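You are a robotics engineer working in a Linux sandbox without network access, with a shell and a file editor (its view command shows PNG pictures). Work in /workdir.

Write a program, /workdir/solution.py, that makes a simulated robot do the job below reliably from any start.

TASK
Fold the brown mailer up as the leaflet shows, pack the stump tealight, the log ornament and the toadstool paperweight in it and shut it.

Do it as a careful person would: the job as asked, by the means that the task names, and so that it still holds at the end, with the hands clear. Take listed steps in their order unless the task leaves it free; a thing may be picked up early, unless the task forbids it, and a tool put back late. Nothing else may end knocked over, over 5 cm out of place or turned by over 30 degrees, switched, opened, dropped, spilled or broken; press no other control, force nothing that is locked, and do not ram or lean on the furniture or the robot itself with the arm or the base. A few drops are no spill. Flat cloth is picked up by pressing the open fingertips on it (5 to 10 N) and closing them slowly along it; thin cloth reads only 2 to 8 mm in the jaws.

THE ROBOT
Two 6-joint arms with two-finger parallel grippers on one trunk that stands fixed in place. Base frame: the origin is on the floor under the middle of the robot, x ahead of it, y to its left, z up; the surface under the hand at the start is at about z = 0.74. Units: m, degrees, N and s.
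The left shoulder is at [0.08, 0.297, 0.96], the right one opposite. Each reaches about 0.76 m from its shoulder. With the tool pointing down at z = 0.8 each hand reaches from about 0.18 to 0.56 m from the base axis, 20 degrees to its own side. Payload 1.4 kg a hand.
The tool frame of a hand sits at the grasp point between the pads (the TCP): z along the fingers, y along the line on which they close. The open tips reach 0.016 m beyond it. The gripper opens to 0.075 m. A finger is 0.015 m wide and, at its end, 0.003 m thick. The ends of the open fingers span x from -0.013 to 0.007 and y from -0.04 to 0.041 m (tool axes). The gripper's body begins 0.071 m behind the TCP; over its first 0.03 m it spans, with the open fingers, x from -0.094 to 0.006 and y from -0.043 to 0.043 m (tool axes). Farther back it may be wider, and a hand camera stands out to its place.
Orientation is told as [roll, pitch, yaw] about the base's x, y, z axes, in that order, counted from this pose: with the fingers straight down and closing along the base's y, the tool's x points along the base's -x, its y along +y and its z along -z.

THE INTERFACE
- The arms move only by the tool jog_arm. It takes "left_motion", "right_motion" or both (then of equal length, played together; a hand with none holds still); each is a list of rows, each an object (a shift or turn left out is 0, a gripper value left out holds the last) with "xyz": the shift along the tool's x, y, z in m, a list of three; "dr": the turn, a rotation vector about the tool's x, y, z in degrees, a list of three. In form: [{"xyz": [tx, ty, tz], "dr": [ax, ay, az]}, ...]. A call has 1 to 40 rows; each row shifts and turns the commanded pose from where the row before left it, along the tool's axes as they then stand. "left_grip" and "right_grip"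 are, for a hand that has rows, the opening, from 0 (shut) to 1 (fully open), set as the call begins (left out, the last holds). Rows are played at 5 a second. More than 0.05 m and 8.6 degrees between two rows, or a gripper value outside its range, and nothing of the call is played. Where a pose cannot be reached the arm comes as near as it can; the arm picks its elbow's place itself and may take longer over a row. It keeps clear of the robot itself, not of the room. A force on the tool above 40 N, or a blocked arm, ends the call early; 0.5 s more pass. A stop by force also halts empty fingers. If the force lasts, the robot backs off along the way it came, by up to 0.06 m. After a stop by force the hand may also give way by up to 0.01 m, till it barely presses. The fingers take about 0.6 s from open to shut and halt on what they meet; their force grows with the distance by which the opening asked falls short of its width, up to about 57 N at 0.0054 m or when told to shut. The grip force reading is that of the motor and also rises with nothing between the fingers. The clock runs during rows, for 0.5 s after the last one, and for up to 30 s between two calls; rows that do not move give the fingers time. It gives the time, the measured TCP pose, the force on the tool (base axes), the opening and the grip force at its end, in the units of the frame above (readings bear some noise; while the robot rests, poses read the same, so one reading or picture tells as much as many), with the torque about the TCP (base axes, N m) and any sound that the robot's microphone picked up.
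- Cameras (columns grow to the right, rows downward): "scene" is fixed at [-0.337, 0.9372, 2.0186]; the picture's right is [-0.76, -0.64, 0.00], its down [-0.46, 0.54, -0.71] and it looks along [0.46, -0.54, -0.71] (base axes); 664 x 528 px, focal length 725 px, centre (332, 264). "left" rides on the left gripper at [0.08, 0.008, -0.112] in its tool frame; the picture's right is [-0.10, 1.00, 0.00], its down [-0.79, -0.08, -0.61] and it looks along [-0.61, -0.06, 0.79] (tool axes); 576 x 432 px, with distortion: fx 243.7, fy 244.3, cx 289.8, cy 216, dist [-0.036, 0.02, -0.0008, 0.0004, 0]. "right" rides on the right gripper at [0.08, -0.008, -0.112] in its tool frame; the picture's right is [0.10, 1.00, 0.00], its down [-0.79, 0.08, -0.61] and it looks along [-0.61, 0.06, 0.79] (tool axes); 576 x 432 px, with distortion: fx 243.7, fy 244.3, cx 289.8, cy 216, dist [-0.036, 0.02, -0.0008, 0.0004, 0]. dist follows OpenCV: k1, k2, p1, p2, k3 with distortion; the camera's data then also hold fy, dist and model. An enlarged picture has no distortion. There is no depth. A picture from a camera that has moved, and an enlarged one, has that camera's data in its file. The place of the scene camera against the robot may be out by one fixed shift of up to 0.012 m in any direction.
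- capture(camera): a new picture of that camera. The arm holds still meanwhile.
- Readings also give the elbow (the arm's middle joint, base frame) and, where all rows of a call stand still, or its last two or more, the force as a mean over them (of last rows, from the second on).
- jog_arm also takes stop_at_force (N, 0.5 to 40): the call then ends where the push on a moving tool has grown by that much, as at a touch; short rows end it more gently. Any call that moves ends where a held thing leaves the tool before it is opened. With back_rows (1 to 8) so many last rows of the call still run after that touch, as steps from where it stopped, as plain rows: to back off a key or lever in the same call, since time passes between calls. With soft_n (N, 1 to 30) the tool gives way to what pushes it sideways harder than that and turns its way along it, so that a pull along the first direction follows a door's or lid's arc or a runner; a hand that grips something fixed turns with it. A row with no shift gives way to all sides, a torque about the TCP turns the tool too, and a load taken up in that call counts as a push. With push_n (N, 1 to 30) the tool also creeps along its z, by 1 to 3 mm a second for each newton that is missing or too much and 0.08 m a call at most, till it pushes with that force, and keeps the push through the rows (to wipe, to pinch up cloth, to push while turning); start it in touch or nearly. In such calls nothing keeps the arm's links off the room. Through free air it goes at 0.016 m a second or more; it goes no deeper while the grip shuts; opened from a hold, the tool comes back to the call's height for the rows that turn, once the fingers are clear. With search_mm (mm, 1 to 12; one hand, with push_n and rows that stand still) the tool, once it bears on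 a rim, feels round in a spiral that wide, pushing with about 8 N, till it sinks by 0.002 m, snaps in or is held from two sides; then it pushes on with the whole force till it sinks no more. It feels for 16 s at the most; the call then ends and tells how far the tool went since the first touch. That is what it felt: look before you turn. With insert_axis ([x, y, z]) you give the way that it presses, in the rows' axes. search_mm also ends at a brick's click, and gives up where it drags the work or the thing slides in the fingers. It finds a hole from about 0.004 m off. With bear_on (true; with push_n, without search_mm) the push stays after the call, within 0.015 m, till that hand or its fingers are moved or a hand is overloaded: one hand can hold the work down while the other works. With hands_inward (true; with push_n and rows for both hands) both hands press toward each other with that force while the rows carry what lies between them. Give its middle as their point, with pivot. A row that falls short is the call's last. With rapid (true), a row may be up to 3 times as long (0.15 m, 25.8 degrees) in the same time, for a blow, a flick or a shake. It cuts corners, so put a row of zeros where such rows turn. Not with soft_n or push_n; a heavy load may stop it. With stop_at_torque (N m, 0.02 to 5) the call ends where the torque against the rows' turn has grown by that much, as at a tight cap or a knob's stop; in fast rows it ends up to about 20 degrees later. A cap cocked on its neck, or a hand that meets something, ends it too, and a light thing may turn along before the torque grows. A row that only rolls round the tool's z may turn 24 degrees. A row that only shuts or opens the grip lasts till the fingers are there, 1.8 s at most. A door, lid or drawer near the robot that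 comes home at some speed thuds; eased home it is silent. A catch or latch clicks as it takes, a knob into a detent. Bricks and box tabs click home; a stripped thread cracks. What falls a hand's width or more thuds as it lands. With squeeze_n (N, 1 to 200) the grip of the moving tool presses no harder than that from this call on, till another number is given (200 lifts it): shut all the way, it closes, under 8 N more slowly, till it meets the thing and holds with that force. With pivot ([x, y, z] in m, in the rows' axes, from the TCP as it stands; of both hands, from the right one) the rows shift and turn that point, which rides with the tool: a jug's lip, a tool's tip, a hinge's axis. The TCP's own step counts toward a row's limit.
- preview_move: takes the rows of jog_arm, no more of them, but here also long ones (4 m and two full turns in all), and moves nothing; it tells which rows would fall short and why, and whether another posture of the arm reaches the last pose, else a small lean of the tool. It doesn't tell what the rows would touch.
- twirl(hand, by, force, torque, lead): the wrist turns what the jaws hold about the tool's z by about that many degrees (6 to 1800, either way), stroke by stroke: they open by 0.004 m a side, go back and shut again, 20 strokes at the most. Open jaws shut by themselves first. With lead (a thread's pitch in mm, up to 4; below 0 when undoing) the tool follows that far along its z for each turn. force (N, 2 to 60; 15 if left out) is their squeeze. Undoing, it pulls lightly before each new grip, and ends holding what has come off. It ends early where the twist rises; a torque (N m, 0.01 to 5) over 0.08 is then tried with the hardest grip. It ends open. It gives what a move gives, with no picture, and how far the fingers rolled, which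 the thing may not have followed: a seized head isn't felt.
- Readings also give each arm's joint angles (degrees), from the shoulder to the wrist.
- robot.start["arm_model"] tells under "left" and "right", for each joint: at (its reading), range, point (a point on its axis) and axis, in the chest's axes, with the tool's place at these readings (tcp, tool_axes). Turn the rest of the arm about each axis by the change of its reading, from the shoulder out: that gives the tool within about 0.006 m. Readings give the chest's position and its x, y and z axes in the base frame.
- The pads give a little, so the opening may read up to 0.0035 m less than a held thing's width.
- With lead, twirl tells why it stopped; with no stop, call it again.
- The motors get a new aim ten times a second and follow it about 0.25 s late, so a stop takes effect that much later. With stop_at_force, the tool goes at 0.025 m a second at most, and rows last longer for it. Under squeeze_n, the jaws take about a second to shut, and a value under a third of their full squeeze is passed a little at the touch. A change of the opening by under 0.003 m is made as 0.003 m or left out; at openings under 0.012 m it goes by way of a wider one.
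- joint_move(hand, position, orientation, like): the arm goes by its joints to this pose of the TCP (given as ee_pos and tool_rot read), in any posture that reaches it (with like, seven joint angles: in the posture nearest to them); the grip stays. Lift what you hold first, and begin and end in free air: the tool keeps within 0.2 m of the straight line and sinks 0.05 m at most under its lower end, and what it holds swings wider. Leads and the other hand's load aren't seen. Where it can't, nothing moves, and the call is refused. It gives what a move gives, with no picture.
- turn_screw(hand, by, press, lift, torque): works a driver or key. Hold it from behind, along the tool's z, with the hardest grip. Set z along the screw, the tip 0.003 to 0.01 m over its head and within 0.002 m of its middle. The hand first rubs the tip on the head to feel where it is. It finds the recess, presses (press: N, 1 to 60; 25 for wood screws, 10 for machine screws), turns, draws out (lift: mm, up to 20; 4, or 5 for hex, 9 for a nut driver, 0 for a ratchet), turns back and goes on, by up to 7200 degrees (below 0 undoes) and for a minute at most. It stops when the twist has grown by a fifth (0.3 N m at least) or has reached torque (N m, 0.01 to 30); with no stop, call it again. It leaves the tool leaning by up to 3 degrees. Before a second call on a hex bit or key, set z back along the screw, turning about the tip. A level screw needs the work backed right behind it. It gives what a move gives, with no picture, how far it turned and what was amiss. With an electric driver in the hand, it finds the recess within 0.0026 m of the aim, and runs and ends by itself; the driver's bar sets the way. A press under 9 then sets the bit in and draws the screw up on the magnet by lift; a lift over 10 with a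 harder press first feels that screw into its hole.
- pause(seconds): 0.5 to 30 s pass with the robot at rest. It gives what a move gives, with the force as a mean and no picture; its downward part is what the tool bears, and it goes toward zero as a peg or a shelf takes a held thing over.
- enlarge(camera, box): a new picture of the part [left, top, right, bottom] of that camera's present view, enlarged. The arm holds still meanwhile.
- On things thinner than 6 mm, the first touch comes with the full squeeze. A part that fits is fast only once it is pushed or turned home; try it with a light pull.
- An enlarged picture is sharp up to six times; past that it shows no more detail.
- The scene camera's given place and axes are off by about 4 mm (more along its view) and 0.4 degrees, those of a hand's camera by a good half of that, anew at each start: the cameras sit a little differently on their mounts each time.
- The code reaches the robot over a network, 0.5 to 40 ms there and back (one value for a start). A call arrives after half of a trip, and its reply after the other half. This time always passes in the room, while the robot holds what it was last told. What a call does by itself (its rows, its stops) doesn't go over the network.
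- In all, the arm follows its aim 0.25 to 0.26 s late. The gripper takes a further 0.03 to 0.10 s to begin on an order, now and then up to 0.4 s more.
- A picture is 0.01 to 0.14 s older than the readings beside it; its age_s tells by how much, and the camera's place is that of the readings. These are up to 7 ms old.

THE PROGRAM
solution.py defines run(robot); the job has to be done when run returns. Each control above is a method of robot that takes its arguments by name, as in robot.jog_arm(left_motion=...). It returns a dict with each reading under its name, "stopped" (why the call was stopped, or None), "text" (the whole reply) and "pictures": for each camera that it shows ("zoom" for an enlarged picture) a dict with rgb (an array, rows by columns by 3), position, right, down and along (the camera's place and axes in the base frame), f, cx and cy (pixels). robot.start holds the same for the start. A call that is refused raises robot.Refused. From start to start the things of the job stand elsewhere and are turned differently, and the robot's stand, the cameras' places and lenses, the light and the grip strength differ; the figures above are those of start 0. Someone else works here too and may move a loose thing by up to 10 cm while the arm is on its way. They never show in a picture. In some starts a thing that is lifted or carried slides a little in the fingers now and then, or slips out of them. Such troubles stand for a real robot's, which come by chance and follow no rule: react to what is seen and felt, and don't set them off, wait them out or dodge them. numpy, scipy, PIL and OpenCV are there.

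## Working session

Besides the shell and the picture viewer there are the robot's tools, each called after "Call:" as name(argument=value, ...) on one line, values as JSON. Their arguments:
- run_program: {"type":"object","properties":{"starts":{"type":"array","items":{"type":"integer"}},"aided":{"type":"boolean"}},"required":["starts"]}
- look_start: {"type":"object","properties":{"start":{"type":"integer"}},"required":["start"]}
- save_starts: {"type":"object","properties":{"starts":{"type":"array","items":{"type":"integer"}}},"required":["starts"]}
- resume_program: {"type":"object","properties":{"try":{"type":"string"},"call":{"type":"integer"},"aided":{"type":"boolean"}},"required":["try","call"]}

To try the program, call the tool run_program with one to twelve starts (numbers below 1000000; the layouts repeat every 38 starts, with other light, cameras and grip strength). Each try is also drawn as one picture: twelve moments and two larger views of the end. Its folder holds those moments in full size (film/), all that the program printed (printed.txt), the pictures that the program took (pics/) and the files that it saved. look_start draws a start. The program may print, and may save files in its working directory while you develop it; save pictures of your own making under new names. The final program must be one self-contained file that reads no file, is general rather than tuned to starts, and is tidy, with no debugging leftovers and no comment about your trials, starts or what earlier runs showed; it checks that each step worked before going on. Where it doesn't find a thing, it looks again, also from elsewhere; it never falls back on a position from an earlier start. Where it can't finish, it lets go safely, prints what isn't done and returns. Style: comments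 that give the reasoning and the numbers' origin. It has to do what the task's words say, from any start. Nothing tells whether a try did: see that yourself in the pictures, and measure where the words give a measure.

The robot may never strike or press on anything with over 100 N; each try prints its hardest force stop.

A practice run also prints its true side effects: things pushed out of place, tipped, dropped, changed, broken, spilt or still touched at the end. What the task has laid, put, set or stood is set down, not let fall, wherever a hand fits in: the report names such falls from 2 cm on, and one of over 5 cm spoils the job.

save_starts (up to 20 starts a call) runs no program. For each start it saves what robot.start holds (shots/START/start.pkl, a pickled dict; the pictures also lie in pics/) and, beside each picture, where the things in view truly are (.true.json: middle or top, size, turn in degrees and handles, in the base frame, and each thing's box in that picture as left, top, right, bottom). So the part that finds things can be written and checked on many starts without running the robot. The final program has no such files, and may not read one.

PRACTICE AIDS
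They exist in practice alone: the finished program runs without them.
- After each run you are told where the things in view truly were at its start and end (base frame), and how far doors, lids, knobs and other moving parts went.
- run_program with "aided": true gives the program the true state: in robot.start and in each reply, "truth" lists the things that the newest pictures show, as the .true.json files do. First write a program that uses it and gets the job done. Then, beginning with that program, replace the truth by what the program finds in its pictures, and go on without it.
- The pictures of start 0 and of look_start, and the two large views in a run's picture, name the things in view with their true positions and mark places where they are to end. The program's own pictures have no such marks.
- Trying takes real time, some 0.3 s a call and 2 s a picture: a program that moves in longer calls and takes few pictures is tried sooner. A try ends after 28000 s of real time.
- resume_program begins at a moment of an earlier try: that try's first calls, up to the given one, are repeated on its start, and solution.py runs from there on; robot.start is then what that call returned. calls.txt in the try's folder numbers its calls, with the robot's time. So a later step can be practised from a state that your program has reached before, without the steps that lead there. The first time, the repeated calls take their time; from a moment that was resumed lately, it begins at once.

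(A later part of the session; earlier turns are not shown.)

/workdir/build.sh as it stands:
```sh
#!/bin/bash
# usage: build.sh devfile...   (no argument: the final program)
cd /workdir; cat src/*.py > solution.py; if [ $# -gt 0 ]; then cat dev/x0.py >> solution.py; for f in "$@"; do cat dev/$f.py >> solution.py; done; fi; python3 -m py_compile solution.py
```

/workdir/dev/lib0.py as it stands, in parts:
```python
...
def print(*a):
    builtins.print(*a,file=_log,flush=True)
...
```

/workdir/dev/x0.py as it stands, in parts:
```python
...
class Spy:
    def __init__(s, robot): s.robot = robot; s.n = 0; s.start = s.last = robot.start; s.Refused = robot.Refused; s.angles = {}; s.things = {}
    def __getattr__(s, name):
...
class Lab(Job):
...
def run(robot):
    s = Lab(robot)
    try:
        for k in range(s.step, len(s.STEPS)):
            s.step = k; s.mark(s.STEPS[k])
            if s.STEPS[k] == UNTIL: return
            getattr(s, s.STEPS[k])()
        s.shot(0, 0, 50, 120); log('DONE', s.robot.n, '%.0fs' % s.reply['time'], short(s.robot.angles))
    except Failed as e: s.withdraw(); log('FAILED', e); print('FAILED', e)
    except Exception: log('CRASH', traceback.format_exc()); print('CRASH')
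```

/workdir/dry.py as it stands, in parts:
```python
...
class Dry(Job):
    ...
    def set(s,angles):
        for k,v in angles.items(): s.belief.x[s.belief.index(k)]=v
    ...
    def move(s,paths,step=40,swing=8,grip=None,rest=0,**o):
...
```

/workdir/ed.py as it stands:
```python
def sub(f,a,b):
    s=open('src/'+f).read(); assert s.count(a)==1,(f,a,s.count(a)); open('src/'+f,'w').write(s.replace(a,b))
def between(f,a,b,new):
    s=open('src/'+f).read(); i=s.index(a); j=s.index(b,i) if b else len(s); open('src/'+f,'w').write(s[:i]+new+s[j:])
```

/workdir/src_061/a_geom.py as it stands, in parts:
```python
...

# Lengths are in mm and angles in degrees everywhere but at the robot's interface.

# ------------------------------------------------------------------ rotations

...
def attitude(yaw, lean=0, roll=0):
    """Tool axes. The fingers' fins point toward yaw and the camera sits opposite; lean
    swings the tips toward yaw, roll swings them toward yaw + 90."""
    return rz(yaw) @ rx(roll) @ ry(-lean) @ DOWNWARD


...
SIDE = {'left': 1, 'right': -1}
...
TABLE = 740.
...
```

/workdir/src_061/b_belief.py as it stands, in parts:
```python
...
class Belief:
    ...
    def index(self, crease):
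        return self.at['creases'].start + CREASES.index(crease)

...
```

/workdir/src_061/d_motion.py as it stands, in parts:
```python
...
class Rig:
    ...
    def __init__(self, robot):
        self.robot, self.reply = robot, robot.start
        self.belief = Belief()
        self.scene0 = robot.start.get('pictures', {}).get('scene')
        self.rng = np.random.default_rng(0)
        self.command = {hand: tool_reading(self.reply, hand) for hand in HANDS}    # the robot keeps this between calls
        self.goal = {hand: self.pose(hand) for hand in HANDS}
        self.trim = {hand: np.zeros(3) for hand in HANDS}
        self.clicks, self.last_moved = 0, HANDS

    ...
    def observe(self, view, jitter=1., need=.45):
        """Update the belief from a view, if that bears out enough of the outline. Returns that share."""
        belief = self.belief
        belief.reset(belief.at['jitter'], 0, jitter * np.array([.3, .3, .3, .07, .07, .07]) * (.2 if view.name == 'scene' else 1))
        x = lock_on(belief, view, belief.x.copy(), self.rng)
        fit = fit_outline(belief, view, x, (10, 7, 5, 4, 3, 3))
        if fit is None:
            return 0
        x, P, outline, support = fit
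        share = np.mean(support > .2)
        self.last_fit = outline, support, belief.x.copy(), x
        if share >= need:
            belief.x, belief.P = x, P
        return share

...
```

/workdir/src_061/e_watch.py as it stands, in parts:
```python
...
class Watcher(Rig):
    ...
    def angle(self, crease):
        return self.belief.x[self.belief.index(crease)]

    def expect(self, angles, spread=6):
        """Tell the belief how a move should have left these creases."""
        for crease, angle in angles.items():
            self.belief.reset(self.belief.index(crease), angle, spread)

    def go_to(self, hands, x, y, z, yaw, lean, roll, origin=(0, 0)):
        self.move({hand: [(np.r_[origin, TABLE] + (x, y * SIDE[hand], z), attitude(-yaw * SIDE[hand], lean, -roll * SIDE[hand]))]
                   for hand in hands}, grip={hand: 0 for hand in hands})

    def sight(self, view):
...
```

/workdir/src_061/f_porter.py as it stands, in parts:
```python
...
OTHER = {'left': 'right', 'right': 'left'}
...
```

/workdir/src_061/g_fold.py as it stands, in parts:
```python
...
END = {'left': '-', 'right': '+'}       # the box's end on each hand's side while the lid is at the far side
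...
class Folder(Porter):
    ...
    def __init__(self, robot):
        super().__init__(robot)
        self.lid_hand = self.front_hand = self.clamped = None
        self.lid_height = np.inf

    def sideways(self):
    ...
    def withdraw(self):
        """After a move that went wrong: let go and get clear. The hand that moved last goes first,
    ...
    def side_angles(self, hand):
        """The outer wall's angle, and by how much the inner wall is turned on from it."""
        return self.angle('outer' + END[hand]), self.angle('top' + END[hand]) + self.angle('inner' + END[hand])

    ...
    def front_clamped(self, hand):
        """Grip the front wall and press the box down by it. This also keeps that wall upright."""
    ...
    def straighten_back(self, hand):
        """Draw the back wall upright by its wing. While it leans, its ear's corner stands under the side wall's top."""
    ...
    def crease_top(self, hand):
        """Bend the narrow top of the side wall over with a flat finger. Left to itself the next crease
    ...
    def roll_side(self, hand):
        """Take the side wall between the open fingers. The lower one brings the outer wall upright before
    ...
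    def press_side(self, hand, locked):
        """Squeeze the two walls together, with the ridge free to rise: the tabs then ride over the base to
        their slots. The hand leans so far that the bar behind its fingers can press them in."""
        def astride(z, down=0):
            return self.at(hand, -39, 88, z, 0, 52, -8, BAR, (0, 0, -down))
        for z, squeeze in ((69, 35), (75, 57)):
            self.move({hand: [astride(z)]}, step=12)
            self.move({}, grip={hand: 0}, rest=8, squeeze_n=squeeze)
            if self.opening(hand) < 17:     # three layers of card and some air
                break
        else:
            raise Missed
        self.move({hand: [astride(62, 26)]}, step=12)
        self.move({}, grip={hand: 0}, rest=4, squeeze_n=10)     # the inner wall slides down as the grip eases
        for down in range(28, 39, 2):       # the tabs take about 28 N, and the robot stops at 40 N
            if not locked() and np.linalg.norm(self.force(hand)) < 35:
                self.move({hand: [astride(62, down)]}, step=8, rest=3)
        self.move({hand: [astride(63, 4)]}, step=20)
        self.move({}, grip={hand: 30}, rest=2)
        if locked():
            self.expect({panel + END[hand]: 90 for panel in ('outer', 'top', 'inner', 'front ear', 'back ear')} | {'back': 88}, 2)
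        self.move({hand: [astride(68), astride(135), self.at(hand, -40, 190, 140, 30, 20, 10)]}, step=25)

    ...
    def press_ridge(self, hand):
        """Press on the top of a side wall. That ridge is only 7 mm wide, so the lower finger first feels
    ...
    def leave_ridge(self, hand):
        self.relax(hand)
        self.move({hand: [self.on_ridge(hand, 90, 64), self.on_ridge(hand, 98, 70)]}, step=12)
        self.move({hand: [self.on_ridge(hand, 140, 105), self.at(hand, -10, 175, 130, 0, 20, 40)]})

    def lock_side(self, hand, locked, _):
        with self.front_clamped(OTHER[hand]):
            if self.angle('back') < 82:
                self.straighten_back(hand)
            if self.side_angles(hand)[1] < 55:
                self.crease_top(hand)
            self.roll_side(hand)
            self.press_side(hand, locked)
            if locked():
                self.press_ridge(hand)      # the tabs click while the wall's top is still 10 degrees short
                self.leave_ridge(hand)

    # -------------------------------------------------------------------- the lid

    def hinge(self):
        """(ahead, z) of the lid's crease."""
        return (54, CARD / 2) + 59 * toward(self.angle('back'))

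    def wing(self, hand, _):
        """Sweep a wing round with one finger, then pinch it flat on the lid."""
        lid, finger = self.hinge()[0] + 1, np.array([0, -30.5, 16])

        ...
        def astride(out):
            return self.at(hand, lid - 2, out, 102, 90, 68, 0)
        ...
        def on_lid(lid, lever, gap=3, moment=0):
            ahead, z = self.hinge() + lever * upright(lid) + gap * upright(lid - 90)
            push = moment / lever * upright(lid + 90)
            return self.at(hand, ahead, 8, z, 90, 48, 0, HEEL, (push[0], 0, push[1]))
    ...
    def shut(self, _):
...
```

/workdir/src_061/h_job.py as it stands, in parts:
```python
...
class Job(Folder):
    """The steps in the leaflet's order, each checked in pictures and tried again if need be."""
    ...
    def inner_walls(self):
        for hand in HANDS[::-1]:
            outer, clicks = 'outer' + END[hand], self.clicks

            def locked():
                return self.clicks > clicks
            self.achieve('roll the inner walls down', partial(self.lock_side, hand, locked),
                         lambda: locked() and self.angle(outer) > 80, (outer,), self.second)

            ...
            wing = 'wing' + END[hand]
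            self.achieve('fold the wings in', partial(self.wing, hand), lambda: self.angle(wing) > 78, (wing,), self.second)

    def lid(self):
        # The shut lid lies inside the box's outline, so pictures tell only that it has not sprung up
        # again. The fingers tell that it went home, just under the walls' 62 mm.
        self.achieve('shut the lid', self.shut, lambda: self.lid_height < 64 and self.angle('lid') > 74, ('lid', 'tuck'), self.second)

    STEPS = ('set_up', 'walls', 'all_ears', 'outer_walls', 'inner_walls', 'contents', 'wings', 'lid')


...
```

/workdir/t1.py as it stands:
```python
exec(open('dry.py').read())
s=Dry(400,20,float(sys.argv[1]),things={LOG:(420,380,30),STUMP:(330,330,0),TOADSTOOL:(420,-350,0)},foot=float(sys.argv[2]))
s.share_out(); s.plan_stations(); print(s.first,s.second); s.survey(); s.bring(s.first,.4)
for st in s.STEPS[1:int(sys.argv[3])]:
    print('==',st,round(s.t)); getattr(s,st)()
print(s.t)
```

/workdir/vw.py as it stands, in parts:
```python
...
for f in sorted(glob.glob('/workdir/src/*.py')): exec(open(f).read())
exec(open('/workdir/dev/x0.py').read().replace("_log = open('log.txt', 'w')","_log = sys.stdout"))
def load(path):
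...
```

```bash
cd /workdir; cat src/c_vision.py; sed -n '/def wing/,$p' src/g_fold.py
```

```text
# -------------------------------------------------------------------- pictures

class View:
    """One picture with its camera's data."""

    def __init__(self, name, picture, reply):
        self.name, self.rgb = name, picture['rgb']
        self.height, self.width = self.rgb.shape[:2]
        self.focal = np.array([picture['f'], picture.get('fy', picture['f'])])
        self.centre = np.array([picture['cx'], picture['cy']])
        self.distortion = picture.get('dist', (0, 0, 0, 0))
        self.position = np.array(picture['position']) * 1000
        U, _, V = np.linalg.svd(np.stack([picture['right'], picture['down'], picture['along']], 1))
        self.axes = U @ V
        # Card is brown. Red less blue is linear in the light, so it places an edge without bias;
        # their ratio ignores shadows, so it tells regions apart.
        colour = self.rgb.astype(np.float32)
        self.warmth = colour[..., 0] - colour[..., 2]
        smooth = cv2.GaussianBlur(colour, (0, 0), 1.5) + 4
        self.hue = np.log(smooth[..., 0] / smooth[..., 2])
        self.hidden = np.zeros((self.height, self.width), np.uint8)
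        for hand in HANDS:
            p, R = tool_reading(reply, hand)
            for piece in fingers(reply[hand + '_width'] * 1000):
                self.hide(piece @ R.T + p, 4 if hand == name else 12)
            arm = joints(hand, p, R)
            if hand == name:
                self.tool = p, R
            elif arm is not None:
                links = np.r_[arm[1][1:5], [p + R @ (-44, 0, -110), p + R @ (80, 0, -125)]]
                for ball in np.linspace(links[:-1], links[1:], 10).reshape(-1, 1, 3):
                    self.hide(ball, 35)

    def redness(self):
        """About 0 for card, wood and grey, and well above for the toadstool's cap."""
        colour = np.log(cv2.GaussianBlur(self.rgb.astype(np.float32), (0, 0), 1) + 4)
        return colour[..., 0] + colour[..., 2] - 2 * colour[..., 1]

    def pixels(self, local):
        """Pixels of points given in the camera's axes."""
        depth = np.maximum(local[..., 2], 10)
        x, y = local[..., 0] / depth, local[..., 1] / depth
        k1, k2, p1, p2 = self.distortion[:4]
        r2 = np.minimum(x * x + y * y, 4)
        gain = 1 + k1 * r2 + k2 * r2 * r2
        bent = [x * gain + 2 * p1 * x * y + p2 * (r2 + 2 * x * x), y * gain + p1 * (r2 + 2 * y * y) + 2 * p2 * x * y]
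        return np.stack(bent, -1) * self.focal + self.centre

    def hide(self, piece, margin):
        """Mark the pixels that a convex piece covers, widened by a margin in mm."""
        local = (piece - self.position) @ self.axes
        if local[:, 2].max() > 10:
            hull = cv2.convexHull(self.pixels(local).clip(-9000, 9000).astype(np.int32))
            cv2.fillConvexPoly(self.hidden, hull, 1)
            cv2.polylines(self.hidden, [np.r_[hull, hull]], True, 1, 1 + int(2 * margin * self.focal[0] / max(local[:, 2].max(), 100)))

    def shows(self, uv):
        """Which pixels lie in the picture and are not covered by the robot."""
        inside = (uv > 3).all(-1) & (uv[..., 0] < self.width - 4) & (uv[..., 1] < self.height - 4)
        return inside & (self.lookup(self.hidden, uv) == 0)

    def lookup(self, image, uv):
        return image[(uv[..., 1] + .5).astype(int).clip(0, self.height - 1),
                     (uv[..., 0] + .5).astype(int).clip(0, self.width - 1)]


def card_hits(placed, c, points, skip):
    """Along the rays from c through the points (at 1), the nearest hit on a panel other than skip."""
    nearest = np.full(len(points), np.inf)
    for name, (R, t, _) in placed.items():
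        eye, rays = (c - t) @ R, (points - c) @ R
        with np.errstate(divide='ignore', invalid='ignore'):
            reach = -eye[2] / rays[:, 2]
        outline = PANELS[name][3]
        spot = eye[:2] + np.nan_to_num(reach, posinf=0, neginf=0)[:, None] * rays[:, :2]
        hit = (reach > 0) & (skip != name) & (spot > outline.min(0)).all(1) & (spot < outline.max(0)).all(1)
        hit[hit] = within(outline, spot[hit])
        nearest[hit] = np.minimum(nearest[hit], reach[hit])
    return nearest


class Outline:
    """The mailer's edges as a view should show them, given the terms x."""

    def __init__(self, belief, view, x):
        c, axes, camera_twists = belief.camera(view, x)
        placed = belief.panels(x)
        points, normals, tangents, names = [], [], [], []
        for name, (R, t, _) in placed.items():
            p, n = EDGES[name]
            facing = UP * np.sign((c - t) @ R[:, 2])        # take the rim of the face that is seen
            points.append((p + facing * CARD / 2) @ R.T + t)
            normals.append(n @ R.T)
            tangents.append(np.cross(n, UP) @ R.T)
            names += [name] * len(p)
        points, normals, tangents = map(np.concatenate, (points, normals, tangents))
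        names = np.array(names)
        local = (points - c) @ axes
        uv = view.pixels(local)
        seen = view.shows(uv) & (local[:, 2] > 20)
        behind = np.full(len(points), np.inf)
        behind[seen] = card_hits(placed, c, points[seen] + 1.5 * normals[seen], names[seen])
        gap = (behind - 1) * np.linalg.norm(local, axis=1)
        seen &= gap > -1
        points, normals, tangents, local = points[seen], normals[seen], tangents[seen], local[seen]
        self.uv, self.names = uv[seen], names[seen]
        self.on_card = np.isfinite(behind[seen])
        self.along = unit(view.pixels(local + tangents @ axes) - self.uv)
        self.out = self.along @ [[0, -1], [1, 0]]
        self.out *= np.sign(((view.pixels(local + normals @ axes) - self.uv) * self.out).sum(1))[:, None]
        # Where the dark cut face is turned to the camera, the picture darkens outward whatever lies behind.
        self.either_way = self.on_card & ((unit(c - points) * normals).sum(1) < .25)
        # Pixels by which each point moves for a unit of each term.
        self.shift = np.zeros((len(points), 2, len(x)))
        for k in (0, 1):
            slope = np.stack([view.pixels(local + .5 * a)[:, k] - view.pixels(local - .5 * a)[:, k] for a in axes], 1)
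            wrench = np.c_[np.cross(points, slope), slope]
            for name, (*_, twists) in placed.items():
                mine = self.names == name
                self.shift[mine, k] = wrench[mine] @ (twists - camera_twists).T
        self.slope = np.einsum('ik,ikn->in', self.out, self.shift)

    def spread(self, P):
        """How far the edges may lie from their expected place, in pixels."""
        return np.sqrt(((self.slope @ P) * self.slope).sum(1))

    def search(self, view, reach):
        """Offsets of the edges found across the outline within reach pixels, and their weights."""
        image = cv2.GaussianBlur(view.warmth, (0, 0), max(.7, reach / 10))
        steps = np.arange(-reach, reach + .1, .5)
        spots = self.uv[:, None] + self.out[:, None] * steps[None, :, None]
        profile = sum(map_coordinates(image, (spots + k * self.along[:, None]).T[::-1], order=1, mode='nearest').T
                      for k in (-1.5, 0, 1.5))
        drop = -gaussian_filter1d(profile, 1.2, axis=1, order=1)
        drop[self.either_way] = abs(drop[self.either_way])
        rows = np.arange(len(drop))
        best = np.argmax(drop * np.exp(-.5 * (steps / reach) ** 2), 1).clip(1, len(steps) - 2)
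        before, peak, after = (drop[rows, best + k] for k in (-1, 0, 1))
        offset = steps[best] + .5 * np.clip(.5 * (before - after) / np.minimum(before - 2 * peak + after, -1e-6), -1, 1)
        strong = max(np.percentile(peak, 70), 1e-3) * np.where(self.on_card, .4, .8)
        return offset, np.clip(peak / strong, 0, 1) ** 2


def lock_on(belief, view, x, rng):
    """Find the outline roughly: try guesses drawn from the belief and narrow down on the best."""
    P = belief.P
    for _ in range(8):
        outline = Outline(belief, view, x)
        free = np.flatnonzero(~outline.on_card)[::2]
        if len(free) < 15:
            break
        band = np.percentile(outline.spread(P), 70)
        if band < 2:
            break
        values, vectors = np.linalg.eigh(P)
        guesses = rng.standard_normal((1200, len(x))) @ (vectors * np.sqrt(values.clip(0))).T
        guesses[0] = 0
        uv = outline.uv[free] + (guesses @ outline.shift[free].reshape(-1, len(x)).T).reshape(len(guesses), -1, 2)
        step = outline.out[free] * np.clip(band / 2, 3, 14)
        contrast = view.lookup(view.hue, uv - step) - view.lookup(view.hue, uv + step)
        score = (np.clip(contrast / .6, -1, 1) * view.shows(uv)).sum(1)
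        best = guesses[np.argsort(-score)[:40]]
        # Keep only what moves the outline, so that unseen terms stay at their means.
        J = outline.slope[free]
        gain = np.linalg.solve(np.linalg.inv(belief.P) + J.T @ J / len(free) * 25, J.T @ J / len(free) * 25)
        x = belief.x + gain @ (x + best[:10].mean(0) - belief.x)
        P = .6 * np.cov(best.T) + .12 * P
    return x


def fit_outline(belief, view, x, reaches):
    """Iterated Kalman update on the outline's edges. Returns the terms, their covariance, the
    outline and for each of its points how well the picture bears it out (0 to 1)."""
    prior = np.linalg.inv(belief.P)
    for reach in reaches:
        outline = Outline(belief, view, x)
        if len(outline.uv) < 20:
            return None
        offset, strength = outline.search(view, reach)
        J, step = outline.slope, np.zeros(len(x))
        tolerance = max(.7, reach / 5)
        for _ in range(6):
            support = strength / (1 + ((offset - J @ step) / (1.5 * tolerance)) ** 2) ** 2
            weight = support / (1.2 * tolerance) ** 2
            information = prior + J.T @ (J * weight[:, None])
            step = np.linalg.solve(information, J.T @ (weight * offset) + prior @ (belief.x - x))
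        x = x + step
    return x, np.linalg.inv(information), outline, support


def table_map(belief, view, image, grid, z=TABLE):
    """An image as it falls on a level plane, sampled at the grid's (x, y), and where it is seen."""
    c, R, _ = belief.camera(view, belief.x)
    local = (np.dstack([grid, np.full(grid.shape[:2], z)]) - c) @ R
    uv = view.pixels(local).astype(np.float32)
    return cv2.remap(image, uv[..., 0], uv[..., 1], cv2.INTER_LINEAR), view.shows(uv) & (local[..., 2] > 20)


def find_blank(belief, views):
    """The share of the flat blank's outline that these views bear out between them, and its (x, y, yaw)."""
    cell, half = 4., 72
    grid = np.stack(np.meshgrid(np.arange(-100, 960, cell), np.arange(-640, 680, cell), indexing='ij'), -1)
    hues, seen = map(np.array, zip(*(table_map(belief, view, view.hue, grid, TABLE + CARD) for view in views)))
    points, normals = (np.concatenate([edges[k] for edges in EDGES.values()])[:, :2] for k in (0, 1))
    free = ~np.any([within(panel[3], points + 8 * normals) for panel in PANELS.values()], 0)
    points, normals = points[free][::2], normals[free][::2]
    # Contrast across the outline for 24 directions, so that trying a place is a sum of shifted maps.
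    contrast = []
    for direction in range(0, 360, 15):
        dx, dy = round(2 * cos(direction)), round(2 * sin(direction))
        inner, outer = (np.roll(hues, (s * dx, s * dy), (1, 2)) for s in (1, -1))
        contrast.append((np.clip((inner - outer) / .6, -1, 1) * seen).sum(0) / seen.sum(0).clip(1))
    rows, columns = grid.shape[0] - 2 * half, grid.shape[1] - 2 * half
    best = (-1, None)
    for yaw in range(-180, 180, 3):
        R = rz(yaw)[:2, :2]
        corners = np.round(points @ R.T / cell).astype(int) + half
        turned = normals @ R.T
        directions = np.round(np.degrees(np.arctan2(turned[:, 1], turned[:, 0])) / 15).astype(int) % 24
        score = sum(contrast[d][i:i + rows, j:j + columns] for (i, j), d in zip(corners.clip(0, 2 * half), directions))
        i, j = np.unravel_index(score.argmax(), score.shape)
        best = max(best, (score[i, j] / len(points), (*grid[i + half, j + half], yaw)))
    return best


# ----------------------------------------------------------------- silhouettes

CELL = 5.
GRID = np.stack(np.meshgrid(np.arange(100, 950, CELL), np.arange(-750, 750, CELL), indexing='ij'), -1)
HUE_STEP = .72      # from the table to the card; a colour cast shifts both alike


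def disc(radius):
    cells = np.arange(-(radius // CELL), radius // CELL + 1) * CELL
    return (np.hypot(*np.meshgrid(cells, cells)) <= radius).astype(np.uint8)


def climb(score, x, steps):
    """The nearest maximum of score, by trying each of the steps either way, ever smaller."""
    best = score(x)
    for scale in (8, 4, 2, 1):
        for _ in range(12):
            before = best
            for step in np.r_[steps, -steps]:
                trial = score(x + scale * step)
                if trial > best:
                    best, x = trial, x + scale * step
            if best == before:
                break
    return x


def laid(points, place):
    """Points of a thing's own frame in the base frame, for the thing at (x, y, yaw) on the table."""
    return points @ rz(place[2]).T + (*place[:2], TABLE)


def card_outlines(place, angles):
    return [laid(PANELS[name][3] @ R[:, :2].T + t, place) for name, (R, t) in fold(angles).items()]


def card_points(place, angles):
    return laid(np.concatenate([FACES[name] @ R.T + t for name, (R, t) in fold(angles).items()]), place)


class Sight:
    """A view read by regions. Unlike edges, these lead back from far off and tell a flap that
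    stands from one that lies; so regions serve to find and to check, and edges to measure."""

    def __init__(self, belief, view, card_hue, table=None):
        self.view = view
        self.eye, self.axes, _ = belief.camera(view, belief.x)
        # The tone is 0 for the table and 1 for card. The grey robot and the white leaflet lie between
        # and count neither way; nor does what lies off the table, where floor and wall look like card.
        self.tone = 1 + (view.hue - card_hue) / HUE_STEP
        self.valid = view.hidden == 0
        if table is not None:
            self.valid &= self.mask([table]) > 0
        self.evidence = (np.interp(self.tone, (.2, .35, .5, .7), (-1, 0, 0, 1)) * self.valid).astype(np.float32)

    def pixels(self, points):
        return self.view.pixels((points - self.eye) @ self.axes)

    def mask(self, outlines, convex=False):
        mask = np.zeros_like(self.view.hidden)
        for outline in outlines:
            corners = (16 * self.pixels(outline)).clip(-1e6, 1e6).astype(np.int32)
            cv2.fillPoly(mask, [cv2.convexHull(corners) if convex else corners], 1, shift=4)
        return mask

    def scale(self, point):
        """mm per pixel at a point."""
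        return np.linalg.norm(point - self.eye) / self.view.focal[0]

    def cover(self, outlines, convex=False):
        """The pixels of card less those of table that the outlines cover."""
        mask = self.mask(outlines, convex)
        return cv2.mean(self.evidence, mask)[0] * cv2.countNonZero(mask)

    def samples(self, points):
        """The evidence at these points, 0 where they are not in view."""
        local = (points - self.eye) @ self.axes
        uv = self.view.pixels(local)
        return self.view.lookup(self.evidence, uv) * (self.view.shows(uv) & (local[..., 2] > 20))

    def on_grid(self, image, z=0):
        """An image as it falls on the cells of GRID at this height, and which cells it shows from above 25 degrees."""
        points = np.dstack([GRID, np.full(GRID.shape[:2], TABLE + z)])
        uv = self.pixels(points)
        seen = self.view.shows(uv) & ((points - self.eye) @ self.axes[:, 2] > 20) & (unit(self.eye - points)[..., 2] > sin(25))
        return self.view.lookup(image, uv), seen


def card_hue(belief, view):
    """The card's hue in a view that the belief fits; the upper part, as an arm may cover some of it."""
    sight = Sight(belief, view, 0)
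    card = sight.mask(card_outlines(belief.x[belief.at['mailer']], belief.angles())) > 0
    return np.percentile(view.hue[card & sight.valid], 70) - .01


def on_card(sights, points):
    """The share of card, as against table, that the views show at points (..., n, 3)."""
    evidence = np.concatenate([sight.samples(points) for sight in sights], -1)
    return evidence.clip(0).sum(-1) / (abs(evidence).sum(-1) + 1)


def likely_places(sights, place, angles):
    """Places within 160 mm and 96 degrees of place where the mailer best falls on card, in all views at once."""
    points = card_points(np.zeros(3), angles)[::9] - TABLE * UP
    shifts = np.stack(np.meshgrid(*[np.arange(-160, 161, 16)] * 2, 0), -1).reshape(-1, 1, 3)
    options = []
    for yaw in place[2] + np.arange(-96, 97, 8):
        score = sum(sight.samples(laid(points, (*place[:2], yaw)) + shifts).sum(1) for sight in sights)
        options.append((score.max(), *(place[:2] + shifts[score.argmax(), 0, :2]), yaw))
    return np.array(sorted(options)[-4:])[:, 1:]


def map_table(sights, place):
    """From views of the blank at place: the table top's outline, and for each y of GRID the x at which
    the free top ends, at the leaflet's foot or else at the wall."""
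    bare = np.zeros(GRID.shape[:2], np.uint8)
    for sight in sights:
        tone, seen = sight.on_grid(sight.tone)
        bare |= seen & (tone < .2)
    bare = cv2.morphologyEx(bare, cv2.MORPH_OPEN, disc(10))
    blank = np.zeros_like(bare)
    for outline in card_outlines(place, {}):
        cv2.fillPoly(blank, [np.round((outline[:, :2] - GRID[0, 0]) / CELL)[:, ::-1].astype(np.int32)], 1)
    # Close the holes that the blank and the things leave; other blue things in the room stay apart.
    labels = cv2.connectedComponents(cv2.morphologyEx(bare | blank, cv2.MORPH_CLOSE, disc(45), borderValue=0))[1]
    top = labels == np.median(labels[blank > 0])
    corners = cv2.convexHull(GRID[top & (bare > 0)].astype(np.float32))[:, 0]
    outline = np.pad(rim(corners.astype(float), 20)[0], ((0, 0), (0, 1)), constant_values=TABLE)
    return outline, np.where(~top & (GRID[..., 0] > 520), GRID[..., 0], GRID[-1, 0, 0]).min(0)


def find_things(sight, mailer):
    """name: (quality, (x, y, yaw)) for the things that a view shows on the table beside the mailer's outlines."""
    view = sight.view
    known = sight.valid & (cv2.dilate(sight.mask(mailer), np.ones((7, 7))) == 0)
    sight.evidence = sight.evidence * known
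    # Each thing fills a disc of 8 mm radius, and none reaches a ring of 50 mm.
    evidence, seen = sight.on_grid(sight.evidence, 10)
    core, around = (cv2.filter2D(evidence * seen, -1, kernel / kernel.sum()) for kernel in (disc(8), disc(55) - np.pad(disc(45), 2)))
    promise = np.where((core > .5) & (around < -.3), core - around, 0)
    found = {}
    for _ in range(8):
        if promise.max() == 0:
            break
        spot = GRID[np.unravel_index(promise.argmax(), promise.shape)]
        promise[np.linalg.norm(GRID - spot, axis=-1) < 40] = 0
        fits = {name: fit_thing(sight, known, name, spot) for name in SHAPES}
        name = max(fits, key=lambda name: fits[name][0])
        if name != LOG and fits[name][0] > 0:       # the two round ones differ by their colour
            inside = sight.mask([laid(SHAPES[name], fits[name][1])], True) > 0
            name = TOADSTOOL if np.median(view.redness()[inside]) > .35 else STUMP
        if fits[name][0] > found.get(name, (.55,))[0]:
            found[name] = fits[name]
    return found


def fit_thing(sight, known, name, spot):
    """How well a thing's silhouette stands out from the table near spot (1 at best), and its place."""
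    def cover(place):
        return sight.cover([laid(SHAPES[name], place)], True)
    place = max((np.r_[spot, yaw] for yaw in range(0, 180 if name == LOG else 1, 20)), key=cover)
    place = climb(cover, place, np.diag([.8, .8, 1.5])[:3 if name == LOG else 2])
    inside = sight.mask([laid(SHAPES[name], place)], True)
    width = 2 * round(8 / sight.scale(np.r_[spot, TABLE])) + 1
    border = (cv2.dilate(inside, np.ones((width, width))) > inside) & known
    if sight.view.shows(sight.pixels(laid(SHAPES[name], place))).mean() < .8 or not border.any():
        return 0, place
    return (sight.evidence[inside > 0].mean() - sight.evidence[border].mean()) / 2, place
    def wing(self, hand, _):
        """Sweep a wing round with one finger, then pinch it flat on the lid."""
        lid, finger = self.hinge()[0] + 1, np.array([0, -30.5, 16])

        def sweep(angle, gap=3, radius=36):
            return self.at(hand, lid - radius * sin(angle) + gap * cos(angle), 82.2 + radius * cos(angle) + gap * sin(angle),
                           102, 90, 68, 0, finger)

        def astride(out):
            return self.at(hand, lid - 2, out, 102, 90, 68, 0)
        with self.front_clamped(OTHER[hand]):
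            self.move({hand: [self.at(hand, 20, 210, 125, 80, 50, 0), sweep(0, 22, 90), sweep(0, 22)]}, grip={hand: 58})
            for angle in (15, 48, 75, 105, 128):
                if angle > 90:          # the push has turned inward, and the aim ahead would take the finger off the wing
                    self.trim[hand][0] = 0
                self.steer(hand, sweep(angle), finger, (-3.5 * cos(angle), -3.5 * sin(angle), 0), 5, tries=3, step=14)
            self.relax(hand)
            self.move({hand: [astride(52)]}, step=10)
            self.move({}, grip={hand: 0}, rest=9, squeeze_n=15)
            self.expect({'wing' + END[hand]: 93 if 4.5 < self.opening(hand) < 9 else 45})
            self.move({}, grip={hand: 58}, rest=2)
            self.move({hand: [astride(75), astride(150), self.at(hand, -20, 200, 135, 70, 35, 0)]}, step=20)

    def crease_tuck(self, hand):
        """Grip the tuck flap and bend it to 130 degrees. The wrist turns only so far, so the lid leans back meanwhile."""
        def grip(lid, tuck, radius=29, out=-20):
            ahead, z = self.hinge() + 105 * upright(lid) + radius * upright(lid + tuck)
            return self.at(hand, ahead, out, z, 90, 40, -(lid + tuck))

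        def back(lid):      # what the lid's crease asks for
            return np.array([3.7 * cos(lid), 0, 3.7 * sin(lid)])
        lid, tuck = self.angle('lid'), self.angle('tuck')
        self.move({hand: [self.at(hand, 30, 190, 215, 85, 50, 0), self.at(hand, self.hinge()[0], 90, 225, 90, 45, 0), grip(lid, tuck, 60)]},
                  grip={hand: 45})
        self.move({hand: [grip(lid, tuck)]}, step=15)
        self.pinch(hand, 40, 1, 5)
        self.move({hand: [pressing(hand, grip(lid, tuck), TIP, self.bench()[0] @ back(lid))
                          for lid, tuck in ((-3, 22), (-12, 52), (-25, 85), (-36, 110))]}, step=15)
        self.steer(hand, grip(-47, 131), TIP, back(-47), 4, step=12)
        self.relax(hand)
        self.move({hand: [grip(-33, 100), grip(-18, 72)]}, step=15)
        self.move({}, grip={hand: 30}, rest=2)
        self.expect({'lid': -18, 'tuck': 67})
        self.move({hand: [grip(-18, 70, 72, 10), self.at(hand, 40, 25, 220, 90, 50, -25)]}, step=25)

    def lower_lid(self, hand):
        """Push the lid over from behind, so that it comes to rest about a third shut."""
        def on_lid(lid, lever, gap=3, moment=0):
            ahead, z = self.hinge() + lever * upright(lid) + gap * upright(lid - 90)
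            push = moment / lever * upright(lid + 90)
            return self.at(hand, ahead, 8, z, 90, 48, 0, HEEL, (push[0], 0, push[1]))
        self.move({hand: [self.at(hand, 115, 20, 200, 90, 58, 0), self.at(hand, 118, 12, 135, 90, 50, 0)]}, grip={hand: 0})
        self.move({hand: [on_lid(lid, lever, 4, 300) for lid, lever in ((-20, 75), (-5, 75), (10, 75), (25, 72), (42, 68), (54, 65))]}, step=15)
        self.steer(hand, on_lid(65, 65), HEEL, np.insert(3.4 * upright(155), 1, 0), 3, step=10)
        self.relax(hand)
        self.move({hand: [on_lid(lid, 65) for lid in (55, 40, 25)] + [self.at(hand, 20, 10, 170, 90, 48, 0)]}, step=15)
        self.expect({'lid': 33})

    def tuck_in(self, hand):
        """With one finger on the lid and one on the tuck flap, fold the flap well under, turn the two
        about the lid's crease till the flap is behind the front wall, and press the lid home."""
        def astride(lid, tuck, on_tuck, on_lid, above=0):
            ridge = self.hinge() + 105 * upright(lid)
            near = ridge + on_tuck * upright(lid + tuck) + 2 * upright(lid + tuck - 90)
            far = ridge - on_lid * upright(lid) + 2.5 * upright(lid - 90)
            (ahead, z), span = (near + far) / 2, far - near
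            return self.at(hand, ahead, 8, z + above, 90, 48, -np.degrees(np.arctan2(span[1], span[0])), HEEL), np.linalg.norm(span)

        def press(lid, tilt, force=None, gap=2.5):
            ahead, z = self.hinge() + 50 * upright(lid) + gap * upright(lid - 90)
            return self.at(hand, ahead, 8, z, 90, 48, -tilt, HEEL + (0, 35, 0), force)
        self.move({hand: [astride(self.angle('lid'), 67, 42, 42, above)[0] for above in (35, 4)]}, grip={hand: 72}, step=20)
        for *stage, ahead, down in ((48, 67, 43, 41, -1, 2), (48, 85, 43, 45, 0, 2), (48, 102, 42, 50, 1, 2),
                                    (49, 118, 40, 55, 1, 2), (59, 118, 40, 55, 0, 3), (70, 118, 40, 55, 0, 3)):
            pose, opening = astride(*stage)
            self.steer(hand, pose, HEEL, (ahead, 0, -down), 2.5, reach=15, grip={hand: opening}, step=8)
        self.relax(hand)
        self.move({hand: [press(lid, tilt, (-1, 0, -down)) for lid, tilt, down in ((72, 20, 6), (75, 5, 6), (82, 0, 8), (90, 0, 12))]},
                  grip={hand: 70}, step=6, swing=6)
        self.expect({'lid': 90, 'tuck': 90}, 3)
        self.move({hand: [press(90, 0, gap=3), press(90, 0, gap=25), self.at(hand, -20, 190, 150, 60, 30, 0)]}, step=15, rest=10)

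    def press_lid(self, hand):
        def tip(out, z, down=0):
            return self.at(hand, -25, out, z, 20, 25, 10, force=(0, 0, -down))
        self.move({hand: [tip(130, 135), tip(10, 115), tip(10, 85)]}, grip={hand: 0})
        self.move({hand: [tip(10, 64), tip(10, 62, 8)]}, step=8)
        self.lid_height = self.spot(hand)[2]
        self.move({hand: [tip(10, 68), tip(10, 100)]}, step=15, rest=5)

    def shut(self, _):
        if self.angle('lid') < 72:      # from there on the tuck flap is behind the front wall
            self.press_ridge('left')    # holds the box where the lid does not come down
            if self.angle('tuck') < 50:
                self.crease_tuck('right')
            if self.angle('lid') < 25:
                self.lower_lid('right')
            self.tuck_in('right')
            self.leave_ridge('left')
        self.press_lid('right')
```

```bash
cd /workdir; python3 - <<'EOF'
exec(open('ed.py').read())
s=open('src/a_geom.py').read()
head='''"""Fold the brown mailer as its leaflet shows, pack the three things in it and shut it.

The order is the leaflet's: front and back walls, the four ears, the outer walls, the inner walls
till their tabs click, then the contents, the lid's wings, the tuck flap and the lid. One hand
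holds the mailer while the other bends a crease.

The program carries a model of the blank, with its place and all its crease angles, and fits it to
the pictures. That tells how each step came out, and it also measures by how much the soft arms
lie off their readings. A step that has not worked is tried again.

Lengths are in mm and angles in degrees everywhere but at the robot's interface.
"""
'''
s=head+s.replace('''
# Lengths are in mm and angles in degrees everywhere but at the robot's interface.
''','')
open('src/a_geom.py','w').write(s)
sub('d_motion.py',"robot.start.get('pictures', {}).get('scene')","robot.start['pictures']['scene']")
sub('d_motion.py',"        self.last_fit = outline, support, belief.x.copy(), x\n","")
sub('d_motion.py',"        x, P, outline, support = fit\n","        x, P, support = fit\n")
sub('c_vision.py',"return x, np.linalg.inv(information), outline, support","return x, np.linalg.inv(information), support")
sub('c_vision.py','''Returns the terms, their covariance, the
    outline and for each of its points how well the picture bears it out (0 to 1)."""''','''Returns the terms, their covariance and for
    each point of the outline how well the picture bears it out (0 to 1)."""''')
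sub('e_watch.py','''        self.move({hand: [(np.r_[origin, TABLE] + (x, y * SIDE[hand], z), attitude(-yaw * SIDE[hand], lean, -roll * SIDE[hand]))]
                   for hand in hands}, grip={hand: 0 for hand in hands})
''','''        """To a place to look from or to wait at; as near as the arms get will do."""
        with suppress(Missed):
            self.move({hand: [(np.r_[origin, TABLE] + (x, y * SIDE[hand], z), attitude(-yaw * SIDE[hand], lean, -roll * SIDE[hand]))]
                       for hand in hands}, grip={hand: 0 for hand in hands})
''')
sub('g_fold.py','''        if locked():
            self.expect({panel + END[hand]: 90 for panel in ('outer', 'top', 'inner', 'front ear', 'back ear')} | {'back': 88}, 2)
        self.move({hand: [astride(68)''','''        self.move({hand: [astride(68)''')
between('g_fold.py','    def lock_side(','    # -------------------------------------------------------------------- the lid','''    def lock_side(self, hand, locked, _):
        """Roll an inner wall down and press it home. locked tells whether its tabs have clicked."""
        end = END[hand]
        with self.front_clamped(OTHER[hand]):
            if not locked() or self.angle('outer' + end) < 80:
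                if self.angle('back') < 82:
                    self.straighten_back(hand)
                if self.side_angles(hand)[1] < 55:
                    self.crease_top(hand)
                self.roll_side(hand)
                try:
                    self.press_side(hand, locked)
                finally:                    # the click counts even if the move was stopped after it
                    if locked():
                        self.expect({panel + end: 90 for panel in ('outer', 'top', 'inner', 'front ear', 'back ear')} | {'back': 88}, 2)
            if locked():
                self.press_ridge(hand)      # the tabs click while the wall's top is still 10 degrees short
                self.seated.add(hand)
                self.leave_ridge(hand)

''')
sub('g_fold.py',"        self.lid_height = np.inf\n","        self.seated, self.lid_height = set(), np.inf\n")
sub('h_job.py',"lambda: locked() and self.angle(outer) > 80, (outer,), self.second)","lambda: hand in self.seated and self.angle(outer) > 80, (outer,), self.second, 6)")
s=open('src/h_job.py').read()
a=s.index("    STEPS = (")
s=s[:a]+'''    STEPS = {'set_up': 'finding and placing the mailer', 'walls': 'the front and back walls', 'all_ears': 'the ears',
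             'outer_walls': 'the outer walls', 'inner_walls': 'the inner walls', 'contents': 'the packing',
             'wings': "the lid's wings", 'lid': 'shutting the lid'}


def run(robot):
    job, left = Job(robot), dict(Job.STEPS)
    try:
        for step in Job.STEPS:
            getattr(job, step)()
            del left[step]
        print('Done: the mailer is folded, packed and shut.')
    except (Failed, Missed, robot.Refused) as failure:
        job.withdraw()
        print(f'Could not {failure}.' if isinstance(failure, Failed) else 'A move was stopped or refused.')
        print('Not done:', ', '.join(left.values()))
'''
open('src/h_job.py','w').write(s)
s=open('dev/x0.py').read()
s=s.replace("s.start = s.last = robot.start;","s.start = s.last = {**robot.start, 'pictures': {'scene': None, **robot.start.get('pictures', {})}};")
s=s.replace("    s = Lab(robot)\n","    s = Lab(robot); s.STEPS = list(Job.STEPS)\n")
open('dev/x0.py','w').write(s)
EOF
cat ed.py; grep -n "STEPS" t1.py dry.py; grep -n "def lock_side" -A24 src/g_fold.py; head -22 src/a_geom.py
```

```text
def sub(f,a,b):
    s=open('src/'+f).read(); assert s.count(a)==1,(f,a,s.count(a)); open('src/'+f,'w').write(s.replace(a,b))
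def between(f,a,b,new):
    s=open('src/'+f).read(); i=s.index(a); j=s.index(b,i) if b else len(s); open('src/'+f,'w').write(s[:i]+new+s[j:])
t1.py:4:for st in s.STEPS[1:int(sys.argv[3])]:
434:    def lock_side(self, hand, locked, _):
435-        """Roll an inner wall down and press it home. locked tells whether its tabs have clicked."""
436-        end = END[hand]
437-        with self.front_clamped(OTHER[hand]):
438-            if not locked() or self.angle('outer' + end) < 80:
439-                if self.angle('back') < 82:
440-                    self.straighten_back(hand)
441-                if self.side_angles(hand)[1] < 55:
442-                    self.crease_top(hand)
443-                self.roll_side(hand)
444-                try:
445-                    self.press_side(hand, locked)
446-                finally:                    # the click counts even if the move was stopped after it
447-                    if locked():
448-                        self.expect({panel + end: 90 for panel in ('outer', 'top', 'inner', 'front ear', 'back ear')} | {'back': 88}, 2)
449-            if locked():
450-                self.press_ridge(hand)      # the tabs click while the wall's top is still 10 degrees short
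451-                self.seated.add(hand)
452-                self.leave_ridge(hand)
453-
454-    # -------------------------------------------------------------------- the lid
455-
456-    def hinge(self):
457-        """(ahead, z) of the lid's crease."""
458-        return (54, CARD / 2) + 59 * toward(self.angle('back'))
"""Fold the brown mailer as its leaflet shows, pack the three things in it and shut it.

The order is the leaflet's: front and back walls, the four ears, the outer walls, the inner walls
till their tabs click, then the contents, the lid's wings, the tuck flap and the lid. One hand
holds the mailer while the other bends a crease.

The program carries a model of the blank, with its place and all its crease angles, and fits it to
the pictures. That tells how each step came out, and it also measures by how much the soft arms
lie off their readings. A step that has not worked is tried again.

Lengths are in mm and angles in degrees everywhere but at the robot's interface.
"""
from contextlib import contextmanager, suppress
from functools import partial

import cv2
import numpy as np
from scipy.ndimage import gaussian_filter1d, map_coordinates
from scipy.spatial import cKDTree

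# ------------------------------------------------------------------ rotations
```

```bash
cd /workdir; sed -i 's/for st in s.STEPS\[1:/for st in list(s.STEPS)[1:/' t1.py; grep -n "seated\|lid_height" dry.py; ./build.sh none; python3 t1.py 20 700 8 2>&1 | grep -E "joint|arms|j5|rror" | head;  python3 t1.py 20 700 8 2>&1 | tail -2
```

```text
27:    lid_height=0
overbend:222 arms 36 (1 j5/plate)
AttributeError: 'Dry' object has no attribute 'seated'
  File "<string>", line 451, in lock_side
AttributeError: 'Dry' object has no attribute 'seated'
```

```bash
cd /workdir; sed -i 's/^    lid_height=0/    lid_height=0; seated=set()/' dry.py; python3 t1.py 20 700 8 2>&1 | grep -E "joint|arms|j5|rror" | head;  python3 t1.py 20 700 8 2>&1 | tail -1; ./build.sh; python3 -m pyflakes solution.py 2>&1 | head; wc solution.py; awk 'length>140' solution.py | wc -l; tail -25 solution.py; rm -rf src_062; cp -r src src_062
```

```text
TypeError: Dry.set() missing 2 required positional arguments: 's' and 'angles'
TypeError: Dry.set() missing 2 required positional arguments: 's' and 'angles'
python3.13: No module named pyflakes
  2090  14068 109655 solution.py
1
        for hand in HANDS[::-1]:
            wing = 'wing' + END[hand]
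            self.achieve('fold the wings in', partial(self.wing, hand), lambda: self.angle(wing) > 78, (wing,), self.second)

    def lid(self):
        # The shut lid lies inside the box's outline, so pictures tell only that it has not sprung up
        # again. The fingers tell that it went home, just under the walls' 62 mm.
        self.achieve('shut the lid', self.shut, lambda: self.lid_height < 64 and self.angle('lid') > 74, ('lid', 'tuck'), self.second)

    STEPS = {'set_up': 'finding and placing the mailer', 'walls': 'the front and back walls', 'all_ears': 'the ears',
             'outer_walls': 'the outer walls', 'inner_walls': 'the inner walls', 'contents': 'the packing',
             'wings': "the lid's wings", 'lid': 'shutting the lid'}


def run(robot):
    job, left = Job(robot), dict(Job.STEPS)
    try:
        for step in Job.STEPS:
            getattr(job, step)()
            del left[step]
        print('Done: the mailer is folded, packed and shut.')
    except (Failed, Missed, robot.Refused) as failure:
        job.withdraw()
        print(f'Could not {failure}.' if isinstance(failure, Failed) else 'A move was stopped or refused.')
        print('Not done:', ', '.join(left.values()))
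```

```bash
cd /workdir; sed -i 's/seated=set()/seated={0}/' dry.py; ./build.sh none; python3 t1.py 20 700 8 2>&1 | grep -E "joint|arms|j5|rror" | head;  python3 t1.py 20 700 8 2>&1 | tail -1; ./build.sh; awk 'length>140' solution.py; python3 - <<'EOF'
import ast,re
s=open('/workdir/solution.py').read(); t=ast.parse(s)
names=[n.name for n in ast.walk(t) if isinstance(n,(ast.FunctionDef,ast.ClassDef))]
names+=[x.id for n in t.body if isinstance(n,ast.Assign) for tg in n.targets for x in ast.walk(tg) if isinstance(x,ast.Name)]
names+=[a.asname or a.name for n in t.body if isinstance(n,(ast.Import,ast.ImportFrom)) for a in n.names]
print([n for n in set(names) if len(re.findall(r'\b'+n+r'\b',s))<2])
print([a for a in set(re.findall(r'self\.(\w+)',s)) if len(re.findall(r'\.'+a+r'\b',s))<2 and 'def '+a not in s])
EOF
grep -n "open(\|truth\|pickle" solution.py
```

```text
overbend:222 arms 36 (1 j5/plate)
551.7999999999984
        self.move({hand: [on_lid(lid, lever, 4, 300) for lid, lever in ((-20, 75), (-5, 75), (10, 75), (25, 72), (42, 68), (54, 65))]}, step=15)
['run']
[]
```

```bash
cd /workdir; python3 - <<'EOF'
exec(open('ed.py').read())
sub('g_fold.py',"""        self.move({hand: [on_lid(lid, lever, 4, 300) for lid, lever in ((-20, 75), (-5, 75), (10, 75), (25, 72), (42, 68), (54, 65))]}, step=15)
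""","""        arc = ((-20, 75), (-5, 75), (10, 75), (25, 72), (42, 68), (54, 65))
        self.move({hand: [on_lid(lid, lever, 4, 300) for lid, lever in arc]}, step=15)
""")
EOF
./build.sh; rm -rf src_062; cp -r src src_062; cp solution.py final_062.py
```

```text
(no output)
```

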